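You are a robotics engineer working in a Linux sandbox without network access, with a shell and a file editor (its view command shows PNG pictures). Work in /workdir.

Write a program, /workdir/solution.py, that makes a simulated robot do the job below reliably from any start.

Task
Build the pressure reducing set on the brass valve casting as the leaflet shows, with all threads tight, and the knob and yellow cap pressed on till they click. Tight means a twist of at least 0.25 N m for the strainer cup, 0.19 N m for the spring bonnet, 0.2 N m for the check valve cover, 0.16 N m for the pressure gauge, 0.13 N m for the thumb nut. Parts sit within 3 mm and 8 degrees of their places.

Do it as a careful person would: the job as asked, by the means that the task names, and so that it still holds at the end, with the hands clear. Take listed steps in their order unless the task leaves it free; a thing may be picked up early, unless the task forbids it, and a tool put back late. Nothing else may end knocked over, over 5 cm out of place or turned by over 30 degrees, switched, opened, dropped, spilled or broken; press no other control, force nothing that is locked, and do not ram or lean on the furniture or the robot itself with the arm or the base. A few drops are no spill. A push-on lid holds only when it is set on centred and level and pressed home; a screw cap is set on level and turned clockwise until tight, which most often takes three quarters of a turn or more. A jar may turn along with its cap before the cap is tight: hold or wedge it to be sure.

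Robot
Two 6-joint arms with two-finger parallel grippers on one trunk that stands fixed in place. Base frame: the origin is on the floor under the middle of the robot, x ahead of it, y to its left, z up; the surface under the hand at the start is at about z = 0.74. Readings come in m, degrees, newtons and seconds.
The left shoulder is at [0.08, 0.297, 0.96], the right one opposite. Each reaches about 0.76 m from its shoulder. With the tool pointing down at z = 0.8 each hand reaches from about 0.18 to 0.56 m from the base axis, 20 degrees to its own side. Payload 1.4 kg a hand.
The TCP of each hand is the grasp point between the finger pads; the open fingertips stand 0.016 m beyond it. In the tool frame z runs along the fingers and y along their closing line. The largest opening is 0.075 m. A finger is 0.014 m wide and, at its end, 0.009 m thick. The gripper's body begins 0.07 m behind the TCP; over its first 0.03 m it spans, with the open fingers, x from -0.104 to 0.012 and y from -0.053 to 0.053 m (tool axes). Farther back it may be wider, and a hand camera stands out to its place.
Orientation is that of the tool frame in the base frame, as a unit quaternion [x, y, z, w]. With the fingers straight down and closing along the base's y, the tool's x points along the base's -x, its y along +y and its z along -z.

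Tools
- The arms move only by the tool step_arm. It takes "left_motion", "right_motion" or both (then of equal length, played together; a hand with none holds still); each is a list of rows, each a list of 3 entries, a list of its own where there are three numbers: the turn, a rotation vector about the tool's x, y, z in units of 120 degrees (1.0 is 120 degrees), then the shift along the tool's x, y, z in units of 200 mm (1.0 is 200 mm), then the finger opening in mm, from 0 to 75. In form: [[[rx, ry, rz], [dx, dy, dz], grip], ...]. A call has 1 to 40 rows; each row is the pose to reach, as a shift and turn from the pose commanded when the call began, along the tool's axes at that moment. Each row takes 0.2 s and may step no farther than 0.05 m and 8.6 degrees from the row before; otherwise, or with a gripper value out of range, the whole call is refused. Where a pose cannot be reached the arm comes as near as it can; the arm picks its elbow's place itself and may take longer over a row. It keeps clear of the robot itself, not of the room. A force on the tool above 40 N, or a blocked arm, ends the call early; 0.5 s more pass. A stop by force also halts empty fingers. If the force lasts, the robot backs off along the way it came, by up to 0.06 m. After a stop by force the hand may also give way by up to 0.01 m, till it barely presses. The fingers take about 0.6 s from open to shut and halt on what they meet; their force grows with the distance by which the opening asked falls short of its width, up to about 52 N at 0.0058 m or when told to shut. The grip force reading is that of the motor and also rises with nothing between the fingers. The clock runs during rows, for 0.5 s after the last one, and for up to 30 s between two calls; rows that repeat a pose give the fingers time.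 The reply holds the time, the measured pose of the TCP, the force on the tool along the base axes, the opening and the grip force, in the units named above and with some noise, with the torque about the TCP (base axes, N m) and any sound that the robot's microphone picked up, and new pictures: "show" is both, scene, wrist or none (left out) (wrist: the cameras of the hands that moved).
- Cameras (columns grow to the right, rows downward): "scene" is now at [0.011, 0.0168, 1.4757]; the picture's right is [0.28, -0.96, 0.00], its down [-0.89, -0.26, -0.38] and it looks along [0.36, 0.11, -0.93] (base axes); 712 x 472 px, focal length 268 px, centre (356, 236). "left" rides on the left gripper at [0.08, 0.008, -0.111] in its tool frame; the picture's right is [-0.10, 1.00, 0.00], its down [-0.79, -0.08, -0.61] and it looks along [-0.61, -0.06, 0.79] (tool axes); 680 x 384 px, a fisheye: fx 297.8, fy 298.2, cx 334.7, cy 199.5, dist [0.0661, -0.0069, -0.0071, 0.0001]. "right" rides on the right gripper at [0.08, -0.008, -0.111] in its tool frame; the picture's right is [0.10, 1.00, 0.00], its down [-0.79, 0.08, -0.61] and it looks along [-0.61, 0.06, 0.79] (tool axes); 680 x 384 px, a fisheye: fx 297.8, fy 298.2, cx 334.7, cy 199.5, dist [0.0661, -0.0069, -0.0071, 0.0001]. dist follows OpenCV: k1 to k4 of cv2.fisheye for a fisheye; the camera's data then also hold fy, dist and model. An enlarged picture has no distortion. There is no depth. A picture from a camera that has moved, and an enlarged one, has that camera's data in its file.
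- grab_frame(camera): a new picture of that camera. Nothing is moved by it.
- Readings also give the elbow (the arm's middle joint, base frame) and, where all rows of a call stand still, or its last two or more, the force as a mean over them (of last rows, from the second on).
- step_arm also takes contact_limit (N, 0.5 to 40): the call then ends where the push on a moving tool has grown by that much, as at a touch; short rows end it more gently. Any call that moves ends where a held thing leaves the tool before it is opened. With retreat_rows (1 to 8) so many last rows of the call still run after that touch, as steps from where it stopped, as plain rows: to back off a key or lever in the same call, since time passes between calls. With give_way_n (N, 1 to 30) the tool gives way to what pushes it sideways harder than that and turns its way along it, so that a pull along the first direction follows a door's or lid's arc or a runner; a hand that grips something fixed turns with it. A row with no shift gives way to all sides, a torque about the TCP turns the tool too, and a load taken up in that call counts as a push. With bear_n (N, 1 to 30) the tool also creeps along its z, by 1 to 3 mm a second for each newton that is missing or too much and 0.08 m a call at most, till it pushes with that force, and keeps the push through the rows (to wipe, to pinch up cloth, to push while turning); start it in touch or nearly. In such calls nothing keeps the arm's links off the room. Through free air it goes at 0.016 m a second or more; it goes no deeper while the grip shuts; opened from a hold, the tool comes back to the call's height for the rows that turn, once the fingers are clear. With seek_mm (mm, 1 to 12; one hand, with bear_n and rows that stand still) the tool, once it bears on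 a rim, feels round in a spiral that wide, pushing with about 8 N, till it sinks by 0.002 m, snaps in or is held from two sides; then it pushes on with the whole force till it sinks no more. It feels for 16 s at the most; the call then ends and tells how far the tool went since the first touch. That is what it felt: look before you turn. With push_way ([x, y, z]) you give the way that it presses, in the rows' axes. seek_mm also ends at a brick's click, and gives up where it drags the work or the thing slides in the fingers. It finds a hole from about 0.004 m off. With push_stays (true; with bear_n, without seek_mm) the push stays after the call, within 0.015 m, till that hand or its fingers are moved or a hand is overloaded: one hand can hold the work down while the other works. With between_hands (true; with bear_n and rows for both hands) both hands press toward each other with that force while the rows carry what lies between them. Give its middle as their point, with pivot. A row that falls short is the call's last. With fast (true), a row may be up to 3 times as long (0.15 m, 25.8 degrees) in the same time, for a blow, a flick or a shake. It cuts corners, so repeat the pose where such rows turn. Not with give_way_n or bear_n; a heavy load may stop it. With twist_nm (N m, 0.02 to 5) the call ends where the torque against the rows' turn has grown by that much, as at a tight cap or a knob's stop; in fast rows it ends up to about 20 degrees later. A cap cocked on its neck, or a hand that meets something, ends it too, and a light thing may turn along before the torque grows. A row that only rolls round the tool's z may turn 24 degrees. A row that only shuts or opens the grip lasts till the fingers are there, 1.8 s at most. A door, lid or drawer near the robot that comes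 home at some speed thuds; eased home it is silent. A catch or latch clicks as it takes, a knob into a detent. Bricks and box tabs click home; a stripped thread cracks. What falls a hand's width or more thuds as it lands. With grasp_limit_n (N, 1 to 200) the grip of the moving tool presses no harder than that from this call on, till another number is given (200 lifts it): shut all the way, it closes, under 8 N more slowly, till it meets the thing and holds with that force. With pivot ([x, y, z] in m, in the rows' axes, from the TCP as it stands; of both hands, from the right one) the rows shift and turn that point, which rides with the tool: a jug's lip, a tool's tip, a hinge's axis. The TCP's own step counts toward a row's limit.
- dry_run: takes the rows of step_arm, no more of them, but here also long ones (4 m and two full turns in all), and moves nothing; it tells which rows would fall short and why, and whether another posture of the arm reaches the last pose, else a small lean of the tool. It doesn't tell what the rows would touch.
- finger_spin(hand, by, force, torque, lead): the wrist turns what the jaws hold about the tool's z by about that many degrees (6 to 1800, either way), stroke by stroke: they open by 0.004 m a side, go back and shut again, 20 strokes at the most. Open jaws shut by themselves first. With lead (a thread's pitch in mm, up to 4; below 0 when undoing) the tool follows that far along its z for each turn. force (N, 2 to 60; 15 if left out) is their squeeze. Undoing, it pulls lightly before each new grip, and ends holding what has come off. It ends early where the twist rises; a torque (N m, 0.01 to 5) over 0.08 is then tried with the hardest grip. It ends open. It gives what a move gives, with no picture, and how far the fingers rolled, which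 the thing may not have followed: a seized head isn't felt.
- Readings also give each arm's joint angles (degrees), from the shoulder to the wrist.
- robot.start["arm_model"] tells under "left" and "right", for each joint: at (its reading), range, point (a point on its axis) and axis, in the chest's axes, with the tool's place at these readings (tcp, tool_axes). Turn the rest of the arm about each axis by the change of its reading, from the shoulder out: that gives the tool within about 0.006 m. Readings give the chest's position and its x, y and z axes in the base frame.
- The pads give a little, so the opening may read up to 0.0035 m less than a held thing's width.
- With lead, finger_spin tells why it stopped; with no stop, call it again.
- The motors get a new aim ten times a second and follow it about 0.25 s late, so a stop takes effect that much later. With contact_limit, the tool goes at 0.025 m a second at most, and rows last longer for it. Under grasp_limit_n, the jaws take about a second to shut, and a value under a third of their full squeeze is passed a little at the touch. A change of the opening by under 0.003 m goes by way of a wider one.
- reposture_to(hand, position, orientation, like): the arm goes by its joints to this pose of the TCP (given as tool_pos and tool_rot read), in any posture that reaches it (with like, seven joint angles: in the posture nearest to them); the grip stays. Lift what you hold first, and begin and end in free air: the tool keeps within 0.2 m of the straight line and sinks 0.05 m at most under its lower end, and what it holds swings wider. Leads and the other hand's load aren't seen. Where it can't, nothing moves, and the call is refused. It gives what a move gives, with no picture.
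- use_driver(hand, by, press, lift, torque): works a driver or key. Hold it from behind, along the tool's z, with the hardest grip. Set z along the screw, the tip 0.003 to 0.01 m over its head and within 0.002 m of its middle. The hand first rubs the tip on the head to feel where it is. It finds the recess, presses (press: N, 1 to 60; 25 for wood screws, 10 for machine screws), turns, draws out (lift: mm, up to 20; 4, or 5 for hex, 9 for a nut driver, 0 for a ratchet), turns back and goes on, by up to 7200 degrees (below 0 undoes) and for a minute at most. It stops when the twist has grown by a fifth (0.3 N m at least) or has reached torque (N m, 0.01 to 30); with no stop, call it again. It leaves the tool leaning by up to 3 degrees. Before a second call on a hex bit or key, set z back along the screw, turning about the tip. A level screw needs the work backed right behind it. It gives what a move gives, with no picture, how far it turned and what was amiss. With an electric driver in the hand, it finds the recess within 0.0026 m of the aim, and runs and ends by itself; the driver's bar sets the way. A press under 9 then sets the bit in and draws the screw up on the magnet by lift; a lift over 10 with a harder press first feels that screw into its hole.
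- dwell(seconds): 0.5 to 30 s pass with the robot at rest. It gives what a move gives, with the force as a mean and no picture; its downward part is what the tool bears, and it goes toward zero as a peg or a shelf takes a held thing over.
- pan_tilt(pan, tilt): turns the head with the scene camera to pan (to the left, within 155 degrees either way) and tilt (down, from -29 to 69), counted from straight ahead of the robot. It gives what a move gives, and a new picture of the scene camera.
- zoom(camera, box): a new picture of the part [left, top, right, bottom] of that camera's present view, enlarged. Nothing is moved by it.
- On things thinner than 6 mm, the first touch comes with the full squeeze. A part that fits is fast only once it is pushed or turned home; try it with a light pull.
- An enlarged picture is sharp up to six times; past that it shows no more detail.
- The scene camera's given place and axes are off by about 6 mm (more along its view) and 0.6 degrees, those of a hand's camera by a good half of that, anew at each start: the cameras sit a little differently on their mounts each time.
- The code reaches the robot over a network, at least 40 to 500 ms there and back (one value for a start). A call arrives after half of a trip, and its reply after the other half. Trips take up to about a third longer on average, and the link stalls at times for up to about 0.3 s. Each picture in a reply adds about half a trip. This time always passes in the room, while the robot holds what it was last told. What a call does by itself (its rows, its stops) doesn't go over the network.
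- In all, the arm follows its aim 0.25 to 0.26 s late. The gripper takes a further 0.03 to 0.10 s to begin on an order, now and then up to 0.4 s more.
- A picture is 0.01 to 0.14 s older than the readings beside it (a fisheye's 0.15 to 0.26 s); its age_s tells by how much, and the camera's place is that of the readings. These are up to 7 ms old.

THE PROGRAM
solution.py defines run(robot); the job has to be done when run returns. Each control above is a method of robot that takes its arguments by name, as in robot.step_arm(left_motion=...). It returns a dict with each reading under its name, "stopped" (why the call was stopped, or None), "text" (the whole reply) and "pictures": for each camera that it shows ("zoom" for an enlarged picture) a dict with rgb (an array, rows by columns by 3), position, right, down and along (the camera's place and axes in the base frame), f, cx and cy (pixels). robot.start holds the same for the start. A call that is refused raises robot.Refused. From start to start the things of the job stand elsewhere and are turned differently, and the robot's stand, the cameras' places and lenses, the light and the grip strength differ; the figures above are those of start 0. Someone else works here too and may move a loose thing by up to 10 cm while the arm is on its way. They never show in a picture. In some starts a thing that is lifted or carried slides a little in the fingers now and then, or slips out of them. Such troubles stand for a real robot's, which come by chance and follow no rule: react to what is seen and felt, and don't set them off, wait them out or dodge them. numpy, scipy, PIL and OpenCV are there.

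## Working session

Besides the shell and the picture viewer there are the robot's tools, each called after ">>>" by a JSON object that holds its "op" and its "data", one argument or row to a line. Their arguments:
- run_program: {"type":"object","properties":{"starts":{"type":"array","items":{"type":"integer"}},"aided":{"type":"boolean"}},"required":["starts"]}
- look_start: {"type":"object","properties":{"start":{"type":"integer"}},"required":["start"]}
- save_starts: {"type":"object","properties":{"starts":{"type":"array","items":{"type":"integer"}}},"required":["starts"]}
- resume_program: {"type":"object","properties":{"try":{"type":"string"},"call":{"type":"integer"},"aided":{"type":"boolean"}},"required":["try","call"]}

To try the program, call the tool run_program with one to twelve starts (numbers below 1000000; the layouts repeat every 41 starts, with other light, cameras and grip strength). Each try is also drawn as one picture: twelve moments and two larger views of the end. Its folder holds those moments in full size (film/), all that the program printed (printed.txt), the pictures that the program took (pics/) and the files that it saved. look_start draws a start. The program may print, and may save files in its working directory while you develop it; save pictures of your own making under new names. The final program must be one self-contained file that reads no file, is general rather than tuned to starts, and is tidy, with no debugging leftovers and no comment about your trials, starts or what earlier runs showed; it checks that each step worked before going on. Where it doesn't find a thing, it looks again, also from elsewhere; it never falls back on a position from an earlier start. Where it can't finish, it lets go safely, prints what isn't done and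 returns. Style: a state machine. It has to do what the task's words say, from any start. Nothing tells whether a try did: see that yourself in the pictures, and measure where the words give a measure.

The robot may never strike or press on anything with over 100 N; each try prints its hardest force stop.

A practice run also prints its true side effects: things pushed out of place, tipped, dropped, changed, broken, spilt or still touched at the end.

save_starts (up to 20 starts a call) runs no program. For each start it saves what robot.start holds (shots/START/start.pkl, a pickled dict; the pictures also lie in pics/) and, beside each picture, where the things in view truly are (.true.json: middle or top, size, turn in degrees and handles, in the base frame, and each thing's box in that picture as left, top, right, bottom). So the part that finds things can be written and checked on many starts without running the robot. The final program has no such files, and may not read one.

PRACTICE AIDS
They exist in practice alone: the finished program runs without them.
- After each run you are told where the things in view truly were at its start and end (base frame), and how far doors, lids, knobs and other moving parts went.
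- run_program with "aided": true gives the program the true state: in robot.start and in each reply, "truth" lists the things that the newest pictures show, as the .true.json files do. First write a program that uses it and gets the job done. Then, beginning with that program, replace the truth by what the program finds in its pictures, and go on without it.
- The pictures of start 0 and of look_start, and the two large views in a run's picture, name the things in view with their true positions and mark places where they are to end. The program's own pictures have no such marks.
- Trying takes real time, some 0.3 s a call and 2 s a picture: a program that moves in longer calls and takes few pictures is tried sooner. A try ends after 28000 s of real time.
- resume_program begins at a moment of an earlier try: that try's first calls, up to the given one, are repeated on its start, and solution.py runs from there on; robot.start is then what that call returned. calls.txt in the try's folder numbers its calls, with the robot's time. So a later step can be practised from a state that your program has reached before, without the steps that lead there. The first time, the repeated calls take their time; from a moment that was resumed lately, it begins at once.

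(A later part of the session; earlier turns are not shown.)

```bash
cd /workdir; cat src/i_find.py
```

```text
# ---------------------------------------------------------------- telling things by colour and outline

MAT_MIDDLE, MAT_REACH = np.array([0.43, 0, TABLE_Z]), np.array([0.23, 0.5, 1])
DIRECTIONS, EDGE_WORTH = 8, 4
BARE_WOOD = np.float32([32, -14, 60])

# Each material's colours as (share, three mean hues, their spreads) in hundredths; wood's are relative to its grain.
PALETTE = {
    MAT: [(80, -1, 0, 3, 5, 5, 22), (20, 2, -2, -33, 5, 5, 23)],
    WOOD: [(60, 1, 0, 0, 3, 4, 10), (18, 8, -7, -22, 5, 6, 22), (20, 18, -18, -65, 8, 9, 33),
           (2, -7, 10, 8, 5, 6, 17)],
    BRASS: [(41, 38, -30, 14, 5, 6, 26), (18, 28, -4, 35, 9, 16, 36), (18, 44, -45, -1, 5, 8, 25),
            (14, 28, -35, -67, 15, 11, 33), (5, 32, -14, -140, 10, 12, 25), (5, 55, -67, -19, 7, 12, 33)],
    BLACK: [(58, 23, 15, -53, 5, 6, 45), (28, 24, 6, -101, 11, 6, 40), (15, 42, -10, -88, 9, 10, 51)],
    WHITE: [(65, 22, 16, 69, 5, 6, 26), (23, 24, 6, 28, 6, 6, 35), (12, 36, -6, 26, 5, 6, 27)],
    GREY: [(57, 20, 16, 30, 5, 6, 33), (43, 32, 0, 9, 6, 8, 27)],
    STEEL: [(57, 22, 16, 64, 5, 6, 23), (28, 33, 3, -47, 7, 8, 56), (15, 44, -20, -8, 5, 7, 34)],
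    BLUE: [(37, 1, 55, -47, 19, 17, 47), (32, -50, 80, -10, 16, 14, 21), (31, -40, 84, -77, 16, 10, 35)],
    GREEN: [(40, -67, -51, -61, 25, 11, 34), (37, -59, -34, 12, 13, 7, 26), (23, -87, -50, 8, 7, 6, 20)],
    YELLOW: [(49, 22, -36, 55, 5, 25, 19), (33, 50, -136, -32, 8, 30, 30), (18, 36, -109, 36, 6, 29, 27)],
    ORANGE: [(76, 60, -26, 32, 11, 6, 20), (24, 92, -47, -35, 13, 11, 29)],
    RED: [(61, 98, 8, 13, 20, 5, 19), (39, 126, -13, -36, 31, 12, 34)],
    CLEAR: [(64, 16, 17, 54, 5, 5, 26), (36, 18, 11, -4, 6, 5, 24)],
}


def mat_colour(view):
    pixels = np.stack(np.meshgrid(*[np.arange(0, n, 4) for n in view.size]), -1)
    mat = mat_mask(view.rgb)[::4, ::4] & np.all(np.abs(view.on_plane(pixels, TABLE_Z) - MAT_MIDDLE) < MAT_REACH, -1)
    if mat.sum() < 30:
        raise Trouble("the bench mat is not in view")
    return np.median(view.rgb[::4, ::4][mat], 0).astype(np.float32) + 6


def plan_view(wide, tiles, low, high, z, step):
    """Pictures from one camera joined into a view straight down, with a pixel to each step at height z.

    Its colours are given in units of the mat's colour; they are zero where nothing is seen.
    """
    grid = plane_grid(low, np.rint((high - low)[:2] / step).astype(int), step, z)
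    base = warp(wide.rgb.astype(np.float32) + 6, wide, grid)
    base[~shrink(base[..., 0] > 5.9, 3)] = 0
    total, weight = base.copy(), np.ones(grid.shape[:2], np.float32)
    for tile in tiles:
        corners = (tile.on_plane(tile.size * np.array([[0, 0], [0, 1], [1, 0], [1, 1]]), z) - low)[:, :2] / step
        part = tuple(slice(max(int(a), 0), max(int(b), 0)) for a, b in zip(corners.min(0), corners.max(0)))
        if min(weight[part].shape) < 20:
            continue
        feather = cv2.distanceTransform(np.pad(np.ones(tile.size[::-1] - 6, np.uint8), 3), cv2.DIST_L1, 3)
        smooth = blur(tile.rgb.astype(np.float32) + 6, 0.35 * step * tile.scale(grid[part].mean((0, 1))))
        image = warp(np.dstack([smooth, np.minimum(feather, 40)]), tile, grid[part])
        image, inside = image[..., :3], image[..., 3]
        own, other = image[inside > 0][::7], base[part][inside > 0][::7]
        sound = (np.maximum(own, other).max(-1) < 245) & (np.minimum(own, other).min(-1) > 30)
        if sound.sum() > 100:
            gain = np.median(other[sound] / own[sound], 0)
            trust = inside ** 2 * min(gain.mean(), 1.5) ** 4
            total[part] += image * gain * trust[..., None]
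            weight[part] += trust
    cy, cx = (wide.p - low)[:2] / step
    return View(dict(rgb=total / weight[..., None] / mat_colour(wide), position=wide.p, right=[0, 1, 0],
                     down=[1, 0, 0], along=-UP, f=(wide.p[2] - z) / step, cx=cx, cy=cy))


def hues(rgb):
    """Redness, blueness and lightness, in hundredths of log scales."""
    return np.log(rgb + 1e-3) @ np.float32([[100, 0, 30], [-100, -100, 50], [0, 100, 20]])


def grain(hue, on_board, pace):
    """The hues of the bare board, which change across its grain and hardly along it."""
    if on_board.sum() < 100 * pace:
        return BARE_WOOD
    usual = np.clip(np.median(hue[on_board][::5], 0), BARE_WOOD - [16, 16, 45], BARE_WOOD + [16, 20, 60])
    relative = (np.clip(hue - usual, [-16, -20, -25], [16, 22, 35]) * on_board[..., None] * 3 + 128).astype(np.uint8)
    narrow = cv2.medianBlur(np.ascontiguousarray(relative[:, ::pace]), 9)
    return usual + (cv2.resize(narrow, hue.shape[1::-1]).astype(np.float32) - 128) / 3


def likelihood(hue, material):
    layers, total = np.moveaxis(hue, -1, 0).astype(np.float32, order="C"), 0
    for share, *row in PALETTE[material]:
        distance = sum(np.square((layer - mean) / spread) for layer, mean, spread in zip(layers, row[:3], row[3:]))
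        total = total + share * 630 / (row[3] * row[4] * row[5]) * np.exp(-0.5 * np.minimum(distance, 60))
    return total


@lru_cache(maxsize=None)
def aspect(shape, distance, polar, around):
    """What an eye sees of a shape: skin points with their colours and areas, and edges with their tangents."""
    solid = Solid(shape)
    eye = solid.middle + distance * (np.sin(polar) * heading(around) + np.cos(polar) * UP)
    spacing = np.clip(solid.size / 14, 1.2 * MM, 3 * MM)
    points, normals, colours = solid.skin(spacing)
    facing = np.sum(normals * unit(eye - points), 1)
    seen = facing > 0.15
    seen[seen] = ~solid.hides(points[seen], eye)
    rims, tangents = solid.edges(eye, spacing)
    worth = np.r_[facing[seen] * (spacing / MM) ** 2, np.full(len(rims), EDGE_WORTH * spacing / MM)]
    return np.r_[points[seen], rims], colours[seen], tangents, worth.astype(np.float32)


def seen_from(solid, eye):
    """The solid's aspect in the base frame."""
    sight = (eye - solid.middle) @ solid.R
    polar, around, turn = angle_between(sight, UP), azimuth(sight), solid.R
    if isinstance(solid.shape, Lathe):
        polar, around, turn = round(polar / 0.1) * 0.1, 0, turn @ rot_z(around)
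    else:
        polar, around = round(polar / 0.2) * 0.2, round(around / 0.3) * 0.3
    points, colours, tangents, worth = aspect(solid.shape, 0.75 if norm(sight) > 0.35 else 0.18, polar, around)
    return solid.p + points @ turn.T, colours, tangents @ turn.T, worth


def tipped(tilts):
    """Turns that tip a round part by these angles, in a coarse ring of directions."""
    return [rot(heading(around) * tilt) for tilt in tilts
            for around in np.linspace(0, 2 * np.pi, 1 + int(15 * abs(np.sin(tilt))), endpoint=False)]


@lru_cache(maxsize=None)
def rests(kind):
    """The ways in which a part can lie on level ground."""
    if not kind.round:
        return [rot_z(yaw * DEG) @ rot([roll * DEG, 0, 0]) for yaw in range(0, 360, 15) for roll in (0, 90, 180, 270)]
    outline = np.r_[kind.shape.starts, kind.shape.starts * [-1, 1]]
    hull = outline[cv2.convexHull(np.float32(outline / MM), returnPoints=False).ravel()]
    tilts = {round(abs(azimuth(side)), 3) for side in np.roll(hull, -1, 0) - hull if norm(side) > 6 * MM}
    return tipped(sorted(tilt for tilt in tilts if tilt < 1.6 or not kind.either_way))


class Sighting:
    """How a solid fits a picture: its score, how well colours and edges agree, and how much of it is in view."""

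    def __init__(self, solid, values, shown, worth, edge):
        self.solid, self.score, self.shown = solid, values @ worth, shown @ worth / worth.sum()
        self.colour, self.outline = (values[part] @ worth[part] / ((0.75 * shown[part] + 0.25) @ worth[part])
                                     for part in (~edge, edge))
        self.quality = np.clip(self.colour + 0.9, 0, 1.7) * np.clip(self.outline, 0, 0.7)


class Evidence:
    """For each pixel of a plan view, how much speaks for each material and for an edge in each direction.

    The mat's layer tells instead whether the pixel is seen and not yet explained, the wood's whether it is bare.
    """

    SCALE = 40

    def __init__(self, view, board):
        self.view, self.board = view, board
        self.per_mm = view.f[0] / (view.p[2] - BOARD_Z) * MM
        corner, following = view.on_plane([[0, 0], [0, 1]], TABLE_Z)
        self.ground = plane_grid(corner, view.size[::-1], following[0] - corner[0], TABLE_Z)
        nearer = (view.p[2] - BOARD_Z) / (view.p[2] - TABLE_Z)
        raised = in_strips(lambda ground: board.outside(view.p + (ground - view.p) * nearer), self.ground)
        beyond = np.minimum(in_strips(board.outside, self.ground), raised)
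        seen = shrink(np.pad(view.rgb[2:-2, 2:-2, 0] > 0, 2), 5)
        self.layers = np.zeros((*seen.shape, len(PALETTE) + DIRECTIONS), np.int8)
        self.weigh_colours(seen & (raised < -2 * MM), beyond)
        self.weigh_edges((np.abs(raised) < 1.5 * MM) | (np.abs(beyond) < 1.5 * MM))
        self.blank(~seen | (in_strips(board.in_work_area, self.ground) == 0))

    def weigh_colours(self, on_board, beyond):
        hue = hues(self.view.rgb)
        wood = hue - grain(hue, on_board, round(10 * self.per_mm))
        for first in range(0, len(hue), 64):
            rows = slice(first, first + 64)
            odds = [likelihood((wood if material == WOOD else hue)[rows], material) for material in PALETTE]
            odds[WOOD] = odds[MAT] * (beyond[rows] > -4 * MM) + odds[WOOD] * (beyond[rows] < 4 * MM)
            rest = odds[WOOD] + 0.1 * sum(odds[2:]) + 0.2
            odds[BRASS] = odds[BRASS] + 0.3 * odds[WHITE] + 0.6 * odds[WOOD] * on_board[rows]
            for k, own in enumerate(odds):
                self.layers[rows, :, k] = np.clip(np.log((own + 0.1) / rest), -1.5, 1.5) * self.SCALE
            self.layers[rows, :, WOOD] = np.where(odds[WOOD] > 0.5 * rest, 1, -1)
        self.layers[..., MAT] = 1

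    def weigh_edges(self, board_rim):
        image = blur(np.sqrt(90 * self.view.rgb), 0.5)
        image = np.dstack([cv2.Sobel(image, -1, *order, scale=1 / 8) for order in ((1, 0), (0, 1))])

        def slopes(strip):
            return np.stack([norm(strip[..., 3:] * np.float32(np.cos(a)) - strip[..., :3] * np.float32(np.sin(a)))
                             for a in np.arange(DIRECTIONS) * np.pi / DIRECTIONS])

        steepest = in_strips(lambda strip: slopes(strip).max(0), image) + 1e-3
        usual = steepest ** 3 * (blur(steepest, 1.8) + 0.07)
        for first in range(0, len(image), 64):
            rows = slice(first, first + 64)
            weights = np.clip(slopes(image[rows]) ** 4 / usual[rows] - 0.6, -0.5, np.where(board_rim[rows], 0.25, 1))
            self.layers[rows, :, len(PALETTE):] = np.moveaxis(weights, 0, -1) * self.SCALE

    def blank(self, mask):
        self.layers[mask] = 0

    def claim(self, solid):
        """Takes a solid's outline out of the evidence."""
        mask = np.zeros(self.layers.shape[:2], np.uint8)
        for piece in solid.pieces():
            if isinstance(piece.shape, Hull):
                rays = unit(piece.at(piece.shape.corners) - self.view.p)
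                rays[:, 2] = np.minimum(rays[:, 2], -0.1)
                outline = cv2.convexHull(np.rint(self.view.project(self.view.p + rays)).astype(np.int32))
                cv2.fillConvexPoly(mask, outline, 1)
            else:
                spots = np.rint(self.view.project(piece.skin(1.5 * MM)[0])).astype(int)
                spots = spots[self.view.shows(spots)]
                mask[spots[:, 1], spots[:, 0]] = 1
        self.blank(grow(mask, 2 * round(2 * self.per_mm) + 1))

    def marks(self, solid):
        """The pixel, layer and worth of each point at which a solid is tested."""
        points, colours, tangents, worth = seen_from(solid, self.view.p)
        pixels = self.view.project(points)
        along = self.view.project(points[len(colours):] + 1e-4 * tangents) - pixels[len(colours):]
        direction = np.rint(azimuth(along.T) / np.pi * DIRECTIONS).astype(int) % DIRECTIONS
        return np.rint(pixels).astype(int), np.r_[colours, len(PALETTE) + direction], worth

    def values(self, pixels, layers):
        pixels = np.clip(pixels, 0, self.view.size - 1)
        return self.layers[pixels[..., 1], pixels[..., 0], layers]

    def judge(self, solid):
        pixels, layers, worth = self.marks(solid)
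        return Sighting(solid, self.values(pixels, layers) / self.SCALE, self.values(pixels, MAT), worth,
                        layers >= len(PALETTE))

    def slide(self, solid, reach, step):
        """The best score of a solid as it slides over the picture by so many mm, and where its middle then shows."""
        pixels, layers, worth = self.marks(solid)
        offsets = np.arange(-int(reach / step), int(reach / step) + 1) * max(1, round(step * self.per_mm))
        shifts = np.stack(np.meshgrid(offsets, offsets), -1).reshape(-1, 2)
        strides = np.array([1, self.view.size[0]]) * self.layers.shape[2]
        cells = (shifts @ strides)[:, None] + (np.clip(pixels, 0, self.view.size - 1) @ strides + layers)
        scores = self.layers.take(cells, mode="clip") @ worth / self.SCALE
        return scores.max(), self.view.project(solid.middle) + shifts[scores.argmax()]

    def rested(self, shape, R, pixel):
        """The shape at rest on the bench, with its middle showing at this pixel."""
        middle = ball_of(shape)[0]
        points = (skin_of(shape, 3 * MM)[0] - middle) @ R.T
        low = points[:, 2].min()
        points = points[points[:, 2] < low + BOARD_Z - TABLE_Z]
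        heights = TABLE_Z - low + np.linspace(0, BOARD_Z - TABLE_Z, 15)
        middles = self.view.on_plane(pixel, heights[:, None])
        cloud = middles[:, None] + points
        sunk = np.max(np.minimum(BOARD_Z - cloud[..., 2], -self.board.outside(cloud)), 1)
        return Solid(shape, middles[np.argmax(sunk < np.where(heights < heights[-1], 1.5 * MM, 1))] - R @ middle, R)

    def climb(self, shape, R, pixel, free=False):
        """Shifts a shape and turns it, about the vertical or freely, to where it fits best."""
        score, pixel = self.slide(self.rested(shape, R, pixel), 3, 1)
        step = min(8 * DEG, 5 * MM / ball_of(shape)[1]) if free or not isinstance(shape, Lathe) or abs(R[2, 2]) < 0.99 else 0
        while step > 0.8 * MM / ball_of(shape)[1]:
            was = score
            for axis, sign in itertools.product(R.T[:2] if free else [UP], (-1, 1)):
                turned = rot(axis * sign * step) @ R
                other, where = self.slide(self.rested(shape, turned, pixel), 2, 1)
                if other > score:
                    score, pixel, R = other, where, turned
            step *= 0.9 if score > was else 0.5
        score, pixel = self.slide(self.rested(shape, R, pixel), 1, 0.5)
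        return self.judge(self.rested(shape, R, pixel))

    def sweep(self, shape, turns, pixel, reach, count):
        """The few best, and well distinct, among these turns of a shape, each with its pixel."""
        trials = [(*self.slide(self.rested(shape, R, pixel), reach, max(1.5, reach / 6)), R) for R in turns]
        axes, kept = np.s_[:, 2:] if isinstance(shape, Lathe) else np.s_[:], []
        for _, where, R in sorted(trials, key=lambda trial: -trial[0]):
            if len(kept) < count and all(np.abs(R - other)[axes].max() > 0.5 for other, _ in kept):
                kept.append((R, where))
        return kept

    def search(self, kind, pixel, reach):
        """The best fit of a part within so many mm of a pixel; it lies level unless it plainly leans on something."""
        shape = kind.shape
        starts = self.sweep(shape, rests(kind), pixel, reach, 3)
        if kind.round and all(R[2, 2] < 0.99 for R, _ in starts):
            starts += self.sweep(shape, [np.eye(3)], pixel, reach, 1)
        fits = [self.climb(shape, R, where) for R, where in starts]
        level = max(fits, key=lambda seen: seen.score + abs(seen.score) * 0.04 * (seen.solid.axis[2] > 0.99))
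        if not kind.round:
            return level
        pixel, poor = self.view.project(level.solid.middle), level.quality < 0.3 < level.colour
        propped = poor or abs(self.board.outside(level.solid.middle)) < kind.diameter / 2 + 8 * MM
        starts = [(level.solid.R, pixel)] + self.sweep(shape, tipped(np.radians([20, 40]) if propped else []), pixel,
                                                       reach if poor else 6, 1 + poor)
        leaning = max((self.climb(shape, R, where, True) for R, where in starts), key=lambda seen: seen.score)
        plain = leaning.score - level.score > abs(level.score) * (0.06 if propped else 0.25)
        return leaning if plain and angle_between(leaning.solid.axis, level.solid.axis) > 8 * DEG else level

    def proposals(self, kind, tried):
        """The places not yet tried that hold most of a part's colours."""
        shares = np.bincount(kind.colours, minlength=len(PALETTE)) / len(kind.colours)
        size = int(1.5 * ball_of(kind.shape)[1] / MM * self.per_mm / 2) | 1
        vote = 0
        for k in np.flatnonzero(shares > 0.1):
            layer = np.clip(self.layers[::2, ::2, k] / np.float32(self.SCALE) + 0.9, 0, 1.5) * self.layers[::2, ::2, MAT]
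            vote = vote + np.minimum(cv2.blur(layer, (size, size)), 1.5 * shares[k])
        sharp = cv2.blur((self.layers[::2, ::2, len(PALETTE):].max(-1) > self.SCALE / 2).astype(np.float32), (size, size))
        vote = blur(vote * np.minimum(sharp / 0.1, 1), 1 + size / 8)
        peaks = (vote > 0.06) & (vote >= cv2.dilate(vote, np.ones((size, size), np.uint8)))
        for pixel in np.argwhere(peaks)[np.argsort(-vote[peaks])][:, ::-1] * 2.0:
            if all(norm(pixel - other) > size / 2 for other in tried):
                tried.append(pixel)
                yield pixel

    def find(self, kinds, least=0.22):
        """Finds those of the parts that are in view, the plainest first, and claims them."""
        found, entries, tried = {}, [], {kind: [] for kind in kinds}
        for count, needed in zip((2, 1, 3, 3), np.maximum((0.55, 0.4, 0.3, 0), least)):
            for kind in kinds:
                reach = int(0.5 * ball_of(kind.shape)[1] / MM) + 2
                for pixel in itertools.islice(self.proposals(kind, tried[kind]), count * (kind.name not in found)):
                    entries.append((self.search(kind, pixel, reach), kind))
            while entries := [(self.judge(seen.solid), kind) for seen, kind in entries if kind.name not in found]:
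                seen, kind = max(entries, key=lambda entry: entry[0].score * max(entry[0].quality - needed, 0) ** 0.5)
                if seen.quality <= needed:
                    break
                found[kind.name] = seen
                self.claim(seen.solid)
        return found

    def match(self, layer, boxes, degrees):
        """Fits a pattern of boxes to a layer; gives the share met, the pixel and the yaw."""
        vote = cv2.resize(np.sign(layer).astype(np.float32), None, fx=0.25, fy=0.25, interpolation=cv2.INTER_AREA)
        origin = self.view.on_plane([1.5, 1.5], TABLE_Z)
        step = self.view.on_plane([1.5, 5.5], TABLE_Z)[0] - origin[0]
        share, place, yaw = match_pattern(vote, origin, step, boxes, degrees)
        return share, self.view.project(at_height(place, TABLE_Z)), yaw

    def find_leaflet(self):
        boxes = [([0, -0.21], [0.06, 0.21], -1), ([-0.02, -0.21], [0, 0.21], 2),
                 ([0, 0.24], [0.03, 0.27], 2), ([0, -0.27], [0.03, -0.24], 2)]
        share, pixel, yaw = self.match(self.layers[..., WOOD], boxes, np.arange(-18, 19, 1.5))
        return Solid(LEAFLET, self.view.on_plane(pixel, TABLE_Z), rot_z(yaw)) if share > 0.4 else None

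    def find_casting(self):
        _, pixel, yaw = self.match(self.layers[..., BRASS], [([-0.16, -0.018], [0.16, 0.018], 1)], range(0, 180, 3))
        fits = [self.follow(self.rested(CASTING, rot_z(turn), pixel), 24) for turn in (yaw, yaw + np.pi)]
        return max(fits, key=lambda seen: seen.score)

    def follow(self, solid, reach):
        """The best fit of a solid that may have slid by so many mm and turned a little."""
        return self.climb(solid.shape, solid.R, self.slide(solid, reach, 2)[1])

    def confirm(self, solid, reach=4):
        """The best fit of a solid close to where it is thought to be."""
        _, pixel = self.slide(solid, reach, 1)
        shift = self.view.on_plane(pixel, solid.middle[2]) - solid.middle
        return self.judge(Solid(solid.shape, solid.p + shift, solid.R))
```

```bash
cd /workdir; cat src/j_scene.py
```

```text
# ---------------------------------------------------------------- where things are

PLAN_STEP = 0.7 * MM
NEAR_BODY = 0.33
YAW_STEP = 5 * DEG


class Scene:
    """What is known of the things on the bench; fitted parts are kept in the casting's frame."""

    def __init__(self, rig):
        self.rig, self.board, grid = rig, rig.board, rig.mat.grid
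        frame = self.board.centre, rot_z(self.board.yaw)
        self.loose = {name: part.carried(*frame) for name, part in SOCKETS.items()}
        self.pegs = [peg.carried(*frame) for peg in PEGS]
        self.fitted, self.reserved, self.casting, self.leaflet = {}, [], None, None
        sideways = in_strips(self.board.to_local, grid)[..., 1]
        outside = in_strips(self.board.outside, grid)
        self.floor = np.where((sideways < WORK_AREA[1]) | (sideways > WORK_AREA[2]), TABLE_Z + 0.09,
                              np.where(outside < 0, BOARD_Z, TABLE_Z)).astype(np.float32)
        on_mat = cv2.morphologyEx((rig.mat.weight > 0).astype(np.uint8), cv2.MORPH_CLOSE, np.ones((9, 9))) > 0
        self.flat = (outside < -3 * MM) | ((outside > 3 * MM) & on_mat & (in_strips(self.board.in_work_area, grid) > 0))

    def built(self):
        return [part.carried(self.casting.p, self.casting.R) for part in self.fitted.values()]

    def solids(self, without=None):
        pegs = self.pegs
        if without in self.loose and KINDS[without].round:
            pegs = [peg for peg in pegs if norm((peg.middle - self.loose[without].p)[:2]) > 4 * MM]
        return [self.casting, *self.built(), *pegs, *[p for name, p in self.loose.items() if name != without]]

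    def terrain(self, without=None):
        return Terrain(self.floor, self.solids(without) + self.reserved)

    def missing(self):
        return [kind for name, kind in KINDS.items() if name not in self.loose and name not in self.fitted]

    # ---- looking with the head

    def survey(self, wide, tiles):
        """Finds everything anew; a part that is still where it was is taken first."""
        middle = self.board.centre[1]
        evidence = Evidence(plan_view(wide, tiles, np.array([0.19, middle - 0.65, 0]),
                                      np.array([0.80, middle + 0.34, 0]), TABLE_Z, PLAN_STEP), self.board)
        if not self.leaflet:
            self.add_leaflet(evidence.find_leaflet())
        if self.leaflet:
            evidence.claim(self.leaflet)
        evidence.blank(in_strips(self.board.to_local, evidence.ground)[..., 0] > 0.33)
        seen = self.casting and evidence.follow(self.casting, 24)
        if not seen or seen.quality < 0.3:
            seen = evidence.find_casting()
        if seen.quality < 0.15:
            raise Trouble("the casting was not found")
        near = [tile for tile in tiles if tile.shows(tile.project(seen.solid.skin(6 * MM)[0])).any()]
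        self.casting = refine(seen.solid, near, [0.003, 0.003, 0], [0, 0, 0.02], (3, 2, 1, 0.6))[0]
        for solid in (self.casting, *self.built()):
            evidence.claim(solid)
        for name, part in list(self.loose.items()):
            seen = evidence.confirm(part)
            if seen.quality > 0.25 or seen.shown < 0.4:
                evidence.claim(part)
            else:
                del self.loose[name]
        for peg in self.pegs:
            evidence.claim(peg)
        self.loose.update({name: seen.solid for name, seen in evidence.find(self.missing()).items()})

    def add_leaflet(self, leaflet):
        if leaflet:
            self.leaflet, local = leaflet, in_strips(leaflet.local, self.rig.mat.grid)
            under = (local[..., 0] > -4 * MM) & (np.abs(local[..., 1]) < 0.218)
            self.floor[under] = TABLE_Z + np.clip(2.2 * local[under, 0] + 0.015, 0, 0.275)

    # ---- looking with a hand

    def evidence(self, arm, wide, view, point, span, known):
        """What a hand's pictures show round a point, less the gripper and the known things."""
        evidence = Evidence(plan_view(wide, [view], point - span, point + span, point[2], PLAN_STEP), self.board)
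        gripper = [*fingers_at(*arm.pose, arm.width), Solid(PALM, *arm.pose)]
        for solid in gripper + [solid for solid in known if solid and norm(solid.middle - point) < solid.size + 2 * span]:
            evidence.claim(solid)
        return evidence

    def look_at(self, arm, kind):
        """Finds a loose part exactly, with the hand above where it is thought to be."""
        part, known = self.loose[kind.name], self.solids(kind.name)
        wide = self.rig.hand_view(arm.hand)[0]
        view = self.rig.hand_zoom(arm.hand, part.middle, part.size + 12 * MM)
        before = [solid for solid in known if solid.hides(part.skin(3 * MM)[0], view.p).any()]
        evidence = self.evidence(arm, wide, view, part.middle, 0.14, [self.leaflet, *before])
        seen = evidence.confirm(part, 6)
        if seen.quality < 0.5 or kind.name not in SOCKETS:
            other = evidence.search(kind, evidence.view.project(seen.solid.middle), 8)
            seen = other if other.score > seen.score + 0.1 * abs(seen.score) else seen
        if seen.quality < 0.2:
            for solid in known:
                evidence.claim(solid)
            seen = evidence.find([kind], 0.35).get(kind.name)
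        if not seen:
            del self.loose[kind.name]
            raise Trouble(f"the {kind.name} is not where it was seen")
        level = kind.round and abs(seen.solid.axis[2]) > 0.999
        self.loose[kind.name] = refine(seen.solid, [view], [0.003, 0.003, 0.0002], 0 if level else [0.02, 0.02, 0.05],
                                       (2, 1.5, 1, 0.6), fingers_at(*arm.pose, arm.width) + before)[0]
        return self.loose[kind.name]

    def look_round(self, arm, point):
        """Looks for the missing parts near a point."""
        wide = self.rig.hand_view(arm.hand)[0]
        view = self.rig.hand_zoom(arm.hand, point, 0.1)
        evidence = self.evidence(arm, wide, view, point, 0.13, [self.leaflet, *self.solids()])
        self.loose.update({name: seen.solid for name, seen in evidence.find(self.missing(), 0.4).items()})

    def look_at_casting(self, arm, wide, point, others):
        """Finds the casting exactly, with the hand above a point of it; gives the picture."""
        view = self.rig.hand_zoom(arm.hand, point, 0.07)
        others = others + fingers_at(*arm.pose, arm.width)

        def fit(casting):
            built = [part.carried(casting.p, casting.R) for part in self.fitted.values()]
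            return refine(casting, [view], [0.003, 0.003, 0.0002], [0, 0, 0.02], (3, 2, 1, 0.6, 0.4), others + built)

        casting, share = fit(self.casting)
        if share < 0.45:
            found = self.evidence(arm, wide, view, point, 0.2, others).follow(self.casting, 18).solid
            casting, share, was = *max(fit(found), (casting, share), key=lambda pair: pair[1]), 0
            while was + 0.03 < share < 0.55:
                starts = [casting.turned(point + casting.R[:, 0] * along, rot_z(turn * DEG))
                          for along in (-0.06, 0.06) for turn in (-2.5, 2.5)]
                casting, share, was = *max(*map(fit, starts), (casting, share), key=lambda pair: pair[1]), share
        if share < 0.22:
            raise Trouble("the casting is not where it was seen")
        self.casting = casting
        return view

    # ---- room on the bench

    def free_spots(self, terrain):
        """For each hand, the best places to put a part down: (cost, point)."""
        level, free = (cv2.distanceTransform(mask.astype(np.uint8), cv2.DIST_L2, 3)[::8, ::8].ravel() * MM
                       for mask in (self.flat, ~grow(terrain.things > 0, 3) & (self.floor < BOARD_Z + MM)))
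        points = np.c_[self.rig.mat.grid[::8, ::8, :2].reshape(-1, 2), self.floor[::8, ::8].ravel()]
        cost = (np.interp(level, [0.012, 0.025, 0.04], [30, 3, 0]) + np.interp(free, [0.025, 0.045, 0.08], [30, 3, 0])
                + np.interp(points[:, 0], [0.2, 0.3], [4, 0]))
        reach = {hand: norm((points - base_of(hand))[:, :2]) for hand in SIDE}
        cost += np.interp(reach["right"], [0.44, 0.48, 0.52], [0, 2, 12])
        spots = {}
        for hand in SIDE:
            total = cost + np.interp(reach[hand], [0.2, 0.26, 0.43, 0.48, 0.53], [30, 0, 0, 2, 30])
            spots[hand] = []
            while len(spots[hand]) < 8 and total.min() < 25:
                best = points[total.argmin()]
                spots[hand].append((total.min(), best))
                total = np.where(norm(points - best) < 0.035, np.inf, total)
        return spots

    def settled(self, kind, part, quarters):
        """Where a part that was let go will come to rest."""
        axis = (UP, unit(part.axis * [1, 1, 0]), -UP)[quarters]
        R = rot_between(part.axis, axis) @ part.R
        rested = Solid(kind.shape, part.middle - R @ part.local(part.middle), R)
        rested.p[2] += self.floor[cells_of(rested.middle)] - rested.skin(1.5 * MM)[0][:, 2].min()
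        return rested

    def in_the_way(self, shift):
        """The loose parts that the casting would meet if it slid this far."""
        return [name for name, part in self.loose.items() if norm(part.middle - self.casting.middle) < 0.3 and
                self.casting.distance(part.skin(4 * MM)[0] - np.outer([0.5, 1.1], shift)[:, None]).min() < 0.012]

    def casting_shift(self):
        """How the casting is to slide so that the right hand works well at all its ports; None if it need not."""
        ports = self.casting.at(np.outer(list(PORTS.values()), [MM, 0, 0]))
        skin, bench = self.casting.skin(6 * MM)[0] + UP * MM, Terrain(self.floor, [])
        feet, lever = skin[skin[:, 2] < TABLE_Z + 2 * MM], KINDS["stop lever"]
        turns = [(self.casting.R @ rot_z(np.pi) @ hold.R.T, hold.p) for hold in fitting_holds(lever)[0]]

        def awkward(shift):
            reach = norm((ports + shift - base_of("right"))[:, :2])
            stem = self.casting.at([lever.port, 0, lever.mouth]) + shift
            return (np.max(np.interp(reach, [0.2, 0.25, 0.46, 0.49, 0.6], [6, 0, 0, 2, 35])
                           + np.interp((ports + shift)[:, 0], [0.22, 0.31], [7, 0]))
                    + min(20, *[strain(self.rig.arms["right"], stem - R @ p, R) for R, p in turns]))

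        best, least = None, awkward(np.zeros(3)) - 2
        for way, length in itertools.product(range(0, 360, 15), np.arange(0.025, 0.1, 0.01)):
            shift = heading(way * DEG) * length
            cost = awkward(shift) + length / 0.04
            if cost < least and bench.overlap(skin + shift, 6 * MM) < 0 and self.board.in_work_area(feet + shift).all():
                cost += 1.5 * len(self.in_the_way(shift))
                best, least = (shift, cost) if cost < least else (best, least)
        return best


class Site:
    """A part's place on the casting, and the room that the right hand has there."""

    def __init__(self, scene, kind):
        self.scene, self.kind, self.arm = scene, kind, scene.rig.arms["right"]
        built = dict(zip(scene.fitted, scene.built()))
        stack = [name for name in built if KINDS[name].port == kind.port]
        self.top = max([kind.mouth] + [KINDS[name].seat + KINDS[name].height for name in stack])
        pieces = [piece for piece, local in zip(scene.casting.pieces(), CASTING.pieces)
                  if abs(local.middle[0] - kind.port) > 4 * MM or local.size > 0.1]
        self.around = Terrain(scene.floor, [*pieces, *[built[name] for name in built if name not in stack],
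                                            *[part for name, part in scene.loose.items() if name != kind.name]])

    def at(self, z):
        return self.scene.casting.at([self.kind.port, 0, z])

    def part(self, z):
        """The part in its place with its foot at this height; a lever points away from the other ports."""
        return Solid(self.kind.shape, self.at(z), self.scene.casting.R @ rot_z(np.pi))

    def turn_for(self, held, yaw):
        """The tool's turn that stands the held part upright, and a lever along the casting."""
        R = tool_turn(yaw)
        R = rot_between(R @ held.axis, UP) @ R
        if self.kind.round:
            return R
        return rot_z(azimuth(self.part(0).R[:, 0]) - azimuth(R @ held.R[:, 0])) @ R

    def best_hold(self):
        holds, width = fitting_holds(self.kind)
        return holds[np.argmin([self.plan(hold, width)[0] + cost for hold, cost in zip(holds, (0, 3))])]

    def room(self, p, R, width):
        """The cost of the tool's poses, for want of reach or room."""
        room, cloud = strain(self.arm, p, R), gripper_cloud(round(width), round(width) + 8)
        for k in np.flatnonzero(np.isfinite(room)):
            room[k] += self.around.crowding(placed(cloud, p[k], R[k]))
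        if self.at(0)[0] < NEAR_BODY + 0.03 and np.isfinite(room).any():
            q = inverse("right", p, R) - self.arm.model.x[:6]
            order = np.flatnonzero(np.isfinite(room))
            order = order[np.argsort(q[order, 5])]
            room[order[np.repeat(grow(self.arm.blocked(q[order[::2]])[None], 3)[0], 2)[:len(order)]]] = np.inf
        return room

    def plan(self, held, width):
        """Gives the cost and yaw of the best stance, and how far the tool can turn from there, on and back."""
        kind, arm = self.kind, self.arm
        yaws = np.arange(-np.pi, np.pi, YAW_STEP) if kind.round else np.zeros(1)
        R = np.array([self.turn_for(held, yaw) for yaw in yaws])
        p = self.at(kind.seat if kind.fix else kind.start) - R @ held.p
        room = self.room(p, R, width)
        cost = room + np.minimum(strain(arm, p + UP * (self.top - kind.start + 0.01), R), 8)
        cost += 3 * blocked_view(self.around, arm, p + UP * 0.03, R, self.at(kind.mouth + 4 * MM))
        free = room < max(4.5, room.min() + 2)
        back, on = (np.array([np.argmin(np.r_[free[(k + way * np.arange(1, 46)) % len(yaws)], False])
                              for k in range(len(yaws))]) for way in (1, -1))
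        if kind.fix == "screw":
            cost += np.where(back + on < 5, np.inf, 40 / (back + on + 1) + 3 * np.exp(-on / 12))
        best = cost.argmin()
        return cost[best], yaws[best], -on[best] * YAW_STEP, back[best] * YAW_STEP
```

```bash
cd /workdir; cat src/k_hands.py
```

```text
# ---------------------------------------------------------------- taking and putting down

FIRM, GENTLE = 200, 25


class Handling:
    """Carries parts about the bench; the part in a hand is kept in that hand's tool frame."""

    def __init__(self, rig, scene):
        self.rig, self.scene, self.right = rig, scene, rig.arms["right"]
        self.arm = self.kind = self.held = self.taken = None
        self.width, self.quarters, self.spurned = 0.0, 0, []

    # ---- moving

    def carried(self):
        return self.held.carried(*self.arm.pose)

    def holds(self, arm):
        return self.held is not None and arm is self.arm

    def bulk(self, arm):
        cloud = gripper_cloud(0, int(max(arm.width, arm.grip) / 5 + 1) * 5)[::3]
        return np.r_[cloud, self.held.skin(4 * MM)[0]] if self.holds(arm) else cloud

    def travel(self, arm, p, R, grip=None):
        """Rises, crosses above everything in the way, and comes down to a pose."""
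        terrain, cloud, (start_p, start_R) = self.scene.terrain(), self.bulk(arm), arm.pose
        level = min(start_p[2], p[2])
        for _ in range(5):
            first = arm.solve_near(at_height(start_p, max(start_p[2], level)), start_R)
            last = arm.solve_near(at_height(p, max(p[2], level)), R)
            crossing = np.linspace(first, last, int(np.abs(last - first).max() / (6 * DEG)) + 2)
            poses = [arm.model.pose(q, arm.play) for q in crossing]
            need = terrain.overlap(placed(cloud, *map(np.array, zip(*poses))), 16 * MM)
            if need.max() < 0:
                break
            level = max(pose[0][2] + lift for pose, lift in zip(poses, need) if lift >= 0) + 4 * MM
        path = [arm.solve_near(at_height(start_p, z), start_R) for z in np.arange(start_p[2], level, 0.025)[1:]]
        path += [first, last] if level > start_p[2] else [last]
        self.follow(arm, path, fast=True, grip=grip)
        if level > p[2]:
            heights = np.linspace(level, p[2], int((level - p[2]) / 0.03) + 2)[1:]
            self.follow(arm, [arm.solve_near(at_height(p, z), R) for z in heights])

    def follow(self, arm, path, **options):
        """Follows a path through free air."""
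        reply = arm.play_path(path, **options)
        if "left the tool" in (reply["stopped"] or "") and not self.holds(arm):
            reply = arm.play_path(path[np.argmin(norm(np.array(path) - arm.q)):], **options)
        self.check_hold(arm)
        if reply["stopped"]:
            raise Trouble(f"the {arm.hand} arm was stopped: {reply['stopped']}")
        if np.abs(arm.q - path[-1]).max() > 9 * DEG:
            raise Trouble(f"the {arm.hand} arm fell short")

    def check_hold(self, arm):
        if self.holds(arm) and arm.width < 4:
            self.held = None
            raise Trouble(f"the {self.kind.name} slipped out of the fingers")

    def shift(self, arm, p, R, step=0.02):
        self.follow(arm, arm.line(p, R, step))

    def rise(self, arm, by, **options):
        p, R = arm.pose
        self.follow(arm, [arm.solve_near(p + UP * z, R) for z in np.linspace(0, by, int(by / 0.012) + 3)[1:]], **options)

    def retire(self, hand):
        arm = self.rig.arms[hand]
        if norm(arm.pose[0] - HOME[hand]) > 0.03:
            self.travel(arm, HOME[hand], tool_turn(0))

    def make_way(self, hand, point):
        """Sends the other arm home if it is near where this hand is going."""
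        other = "left" if hand == "right" else "right"
        there = self.rig.arms[other].pose[0]
        if norm((there - point)[:2]) < 0.36 or there[1] * SIDE[other] < 0.15:
            self.retire(other)

    def reachable(self, stances):
        """Those of the stances that the arm reaches, clear of the robot's own body, and that have not failed."""
        refused = list(self.spurned)
        for stance in stances:
            arm, p, R = stance.arm, stance.p, stance.R
            if any(other.arm is arm and norm(p - other.p) < 0.03 and norm(rotvec(R @ other.R.T)) < 14 * DEG
                   for other in refused):
                continue
            try:
                postures = [arm.solve_near(p + UP * 0.07, R), arm.solve(p + UP * 0.01, R), arm.solve(p, R)]
            except Trouble:
                continue
            if p[0] < NEAR_BODY:
                self.make_way(arm.hand, p)
            if p[0] < NEAR_BODY and arm.blocked(postures).any():
                refused.append(stance)
            else:
                yield stance

    # ---- looking

    def survey(self):
        """Looks over the bench with the head, and with the hands for any part that the head does not see."""
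        for hand in SIDE:
            self.retire(hand)
        self.scene.survey(*self.rig.head_views())

    def search(self):
        """Looks for the missing parts with the hands' cameras, first where the robot hides the bench."""
        board = self.scene.board
        for x, y in itertools.product(np.arange(-0.15, 0.31, 0.15), np.arange(0.25, -0.6, -0.16)):
            if not self.scene.missing():
                break
            point = at_height(board.to_world([x, y, 0]), BOARD_Z)
            hand = "left" if point[1] > 0 else "right"
            arm, R = self.rig.arms[hand], tool_turn(90 * DEG * SIDE[hand] * np.sign(abs(point[1]) - 0.3))
            self.make_way(hand, point)
            self.travel(arm, np.array([np.clip(point[0], 0.3, 0.45), point[1], 0.93]), R, grip=OPEN)
            self.scene.look_round(arm, point)

    def look_at_held(self):
        """Finds how the part lies in the fingers; tells how well the picture bears that out."""
        arm, (p, R) = self.arm, self.arm.pose
        taken, fingers, fits = self.taken.carried(p, R), fingers_at(p, R, arm.width), []
        view = self.rig.hand_zoom(arm.hand, taken.middle, taken.size + 10 * MM)
        for slide, tilt in ((0, 0), (3, 0), (0, 8), (0, -8), (6, 0), (3, 16), (3, -16), (10, 0)):
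            guess = self.taken.carried(p + R[:, 2] * slide * MM, R @ rot([0, tilt * DEG, 0]))
            fits.append(refine(guess, [view], np.array([2, 0.3, 1.5]) * MM, [0.01, 0.06, 0.01],
                               (3, 2, 1, 0.6, 0.4), fingers, R))
            if fits[-1][1] > 0.45:
                break
        part, share = max(fits, key=lambda fit: fit[1] + 0.05 * (fit is fits[0]))
        sight, sunk = part.middle - view.p, (part.middle - taken.middle) @ R[:, 2]
        drift = sight / (sight @ R[:, 2]) * np.clip(sunk, -2 * MM, 1.5 * MM)
        self.held = Solid(part.shape, part.p - drift, part.R).relative(p, R)
        return share

    # ---- planning

    def final_grasp(self, kind):
        """A grasp by which the right hand can fit the part, if there is one as it stands."""
        part = self.scene.loose[kind.name]
        if part.axis[2] < np.cos(6 * DEG):
            return None
        grasps = best_first(GraspSearch(kind, part, self.scene.terrain(kind.name)).at_lean([self.right], 0.0, True), 7)
        if not kind.round:
            hold = Site(self.scene, kind).best_hold()
            grasps = (grasp for grasp in grasps if (grasp.R @ hold.R)[:, 0] @ part.R[:, 0] > 0)
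        return next(self.reachable(grasps), None)

    def plan_transfer(self, kind, terrain):
        """A grasp that leaves the part better to take: more upright, freer or nearer.

        Gives the grasp and how many quarter turns from upright the part is then to rest, or None.
        """
        part = self.scene.loose[kind.name]
        search, spots = GraspSearch(kind, part, terrain), self.scene.free_spots(terrain)
        steady = (5 if kind.name == "pressure gauge" else 10) * DEG
        for quarters in range(round(angle_between(part.axis, UP) / (np.pi / 2)) + 1):
            nodes, hopeless = [], set()
            for lean in np.arange(-180, 180, 6) * DEG:
                pitch, rest = rest_pitch(lean, quarters)
                if rest <= steady:
                    nodes.append((rest / (4 * DEG) + abs(pitch) / (12 * DEG),
                                  partial(search.at_lean, self.rig.arms.values(), lean)))
            for grasp in self.reachable(g for g in best_first(nodes, 22) if (g.arm, g.lean) not in hopeless):
                held = part.relative(grasp.p, grasp.R)
                if next(best_first(places(grasp.arm, held, grasp.width, quarters, terrain, spots)), None):
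                    return grasp, quarters
                hopeless.add((grasp.arm, grasp.lean))
        return None

    # ---- doing

    def pick(self, kind, grasp, force):
        """Takes a part; gives False where it lies so otherwise than thought that a new plan is needed."""
        arm, part, p, R = grasp.arm, self.scene.loose[kind.name], grasp.p, grasp.R
        above = max(part.skin(3 * MM)[0][:, 2].max() + FINGERTIP - p[2], 0)
        self.make_way(arm.hand, p)
        self.spurned.append(grasp)
        self.travel(arm, p + UP * (above + 22 * MM), R, grip=grasp.opening)
        self.spurned.pop()
        found = self.scene.look_at(arm, kind)
        if kind.round:
            found = Solid(found.shape, found.p, rot_between(part.axis, found.axis) @ part.R)
        if norm(found.middle - part.middle) > 7 * MM or norm(rotvec(found.R @ part.R.T)) > 12 * DEG:
            return False
        p, R = found.at(part.local(p)), found.R @ part.R.T @ R
        self.spurned.append(grasp)
        arm.creep(arm.solve_near(p + UP * (above + 6 * MM), R))
        if above > 8 * MM:
            self.shift(arm, p + UP * 6 * MM, R, 0.012)
        arm.approach(p + UP * 2.5 * MM, R, 1.0 * MM)
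        arm.creep(arm.solve(p, R))
        if norm(arm.pose[0] - p) > 5 * MM:
            raise Trouble(f"the fingers did not get down to the {kind.name}")
        arm.stay(grip=0, grasp_limit_n=force)
        if not -4.5 < arm.width - grasp.width < 3:
            arm.stay(grip=max(grasp.opening, arm.width + 6))
            raise Trouble(f"the fingers did not close on the {kind.name} as they should")
        self.spurned.pop()
        self.arm, self.kind, self.width, self.quarters = arm, kind, grasp.width, 0
        self.held = self.taken = found.relative(*arm.pose)
        self.held.p[1] -= self.held.at(found.local(p))[1]
        del self.scene.loose[kind.name]
        self.follow(arm, [arm.solve_near(p + UP * z, R) for z in (0.008, 0.018, 0.03)])
        return True

    def put_down(self):
        arm, kind, terrain = self.arm, self.kind, self.scene.terrain()
        hold = None if kind.round else Site(self.scene, kind).best_hold()

        def afterwards(p, R):
            return np.minimum(strain(self.right, p - R @ hold.R.T @ hold.p, R @ hold.R.T), 10) if hold else 0

        options = places(arm, self.held, self.width, self.quarters, terrain, self.scene.free_spots(terrain), afterwards)
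        place = next(self.reachable(best_first(options)), None)
        if not place:
            raise Trouble(f"no place was found for the {kind.name}")
        self.make_way(arm.hand, place.p)
        self.spurned.append(place)
        self.travel(arm, place.p + UP * 0.025, place.R)
        self.spurned.pop()
        self.rig.hand_view(arm.hand)
        self.shift(arm, place.p + UP * 5 * MM, place.R)
        arm.move(place.p - UP * 5 * MM, place.R, step=0.004, contact_limit=5)
        self.check_hold(arm)
        part = self.carried()
        self.scene.loose[kind.name] = self.scene.settled(kind, part, self.quarters)
        self.release(place.opening, part.skin(3 * MM)[0][:, 2].max())

    def release(self, opening, top):
        """Opens the fingers and lifts them clear of a height."""
        self.arm.stay(2, grip=opening)
        self.held = None
        self.rise(self.arm, max(top + FINGERTIP - self.arm.pose[0][2], 0) + 0.02)

    def hemming(self, kind):
        """The loose parts that stand where the gripper would take this one if it lay alone."""
        scene = self.scene
        others = {name: part for name, part in scene.loose.items() if name != kind.name}
        plan = self.plan_transfer(kind, Terrain(scene.floor, [scene.casting, *scene.built()]))
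        if plan:
            cloud = placed(gripper_cloud(plan[0].width, plan[0].opening), plan[0].p, plan[0].R)
            for name in sorted(others, key=lambda name: others[name].distance(cloud).min()):
                if Terrain(np.float32(0), [others[name]]).overlap(cloud, 6 * MM) > 0:
                    yield KINDS[name]

    def transfer(self, kind):
        """Moves a part to a better place; where others hem it in, moves one of them instead."""
        for moved in itertools.chain([kind], self.hemming(kind)):
            plan = self.plan_transfer(moved, self.scene.terrain(moved.name))
            if plan:
                if self.pick(moved, plan[0], GENTLE):
                    self.quarters = plan[1]
                    self.put_down()
                return
        self.spurned.clear()
        raise Trouble(f"no way was found to take the {kind.name}")

    def slide_casting(self, shift):
        """Takes the bare casting by its middle boss and slides it over the mat."""
        arm, scene, terrain = self.right, self.scene, self.scene.terrain()
        boss = np.array([PORTS["reducer"] * MM, 0, 38 * MM + FINGERTIP])
        p, R = scene.casting.at(boss), scene.casting.R @ np.array([tool_turn(yaw * DEG) for yaw in range(0, 360, 10)])
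        costs = strain(arm, p, R) + strain(arm, p + shift, R) + 12 * np.abs(R[:, :, 1] @ scene.casting.R[:, 0])
        costs += [terrain.crowding(placed(gripper_cloud(62, 62), p, turn)) for turn in R]
        grasp = next(self.reachable(best_first((cost, Stance(arm, p, turn, 48, 62)) for cost, turn in zip(costs, R))), None)
        if not grasp:
            raise Trouble("no way was found to take the casting")
        self.make_way("right", p)
        self.travel(arm, p + UP * 0.055, grasp.R, grip=grasp.opening)
        scene.look_at_casting(arm, self.rig.hand_view("right")[0], p, [])
        start, pull = scene.casting.at(boss), np.zeros(3)
        self.shift(arm, start, grasp.R, 0.012)
        arm.stay(grip=0, grasp_limit_n=FIRM)
        for _ in range(14):
            gap = (start + shift - arm.pose[0]) * [1, 1, 0]
            if gap @ unit(shift) < 3 * MM or norm(pull) > norm(shift) + 0.05:
                break
            pull += unit(gap) * min(0.7 * norm(gap), 0.012)
            if arm.play_path([arm.solve_near(start + pull, grasp.R)])["stopped"]:
                break
        arm.relax()
        arm.stay(2, grip=grasp.opening + 6)
        scene.casting = Solid(CASTING, scene.casting.p + (arm.pose[0] - start) * [1, 1, 0], scene.casting.R)
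        self.rise(arm, 0.06)
```

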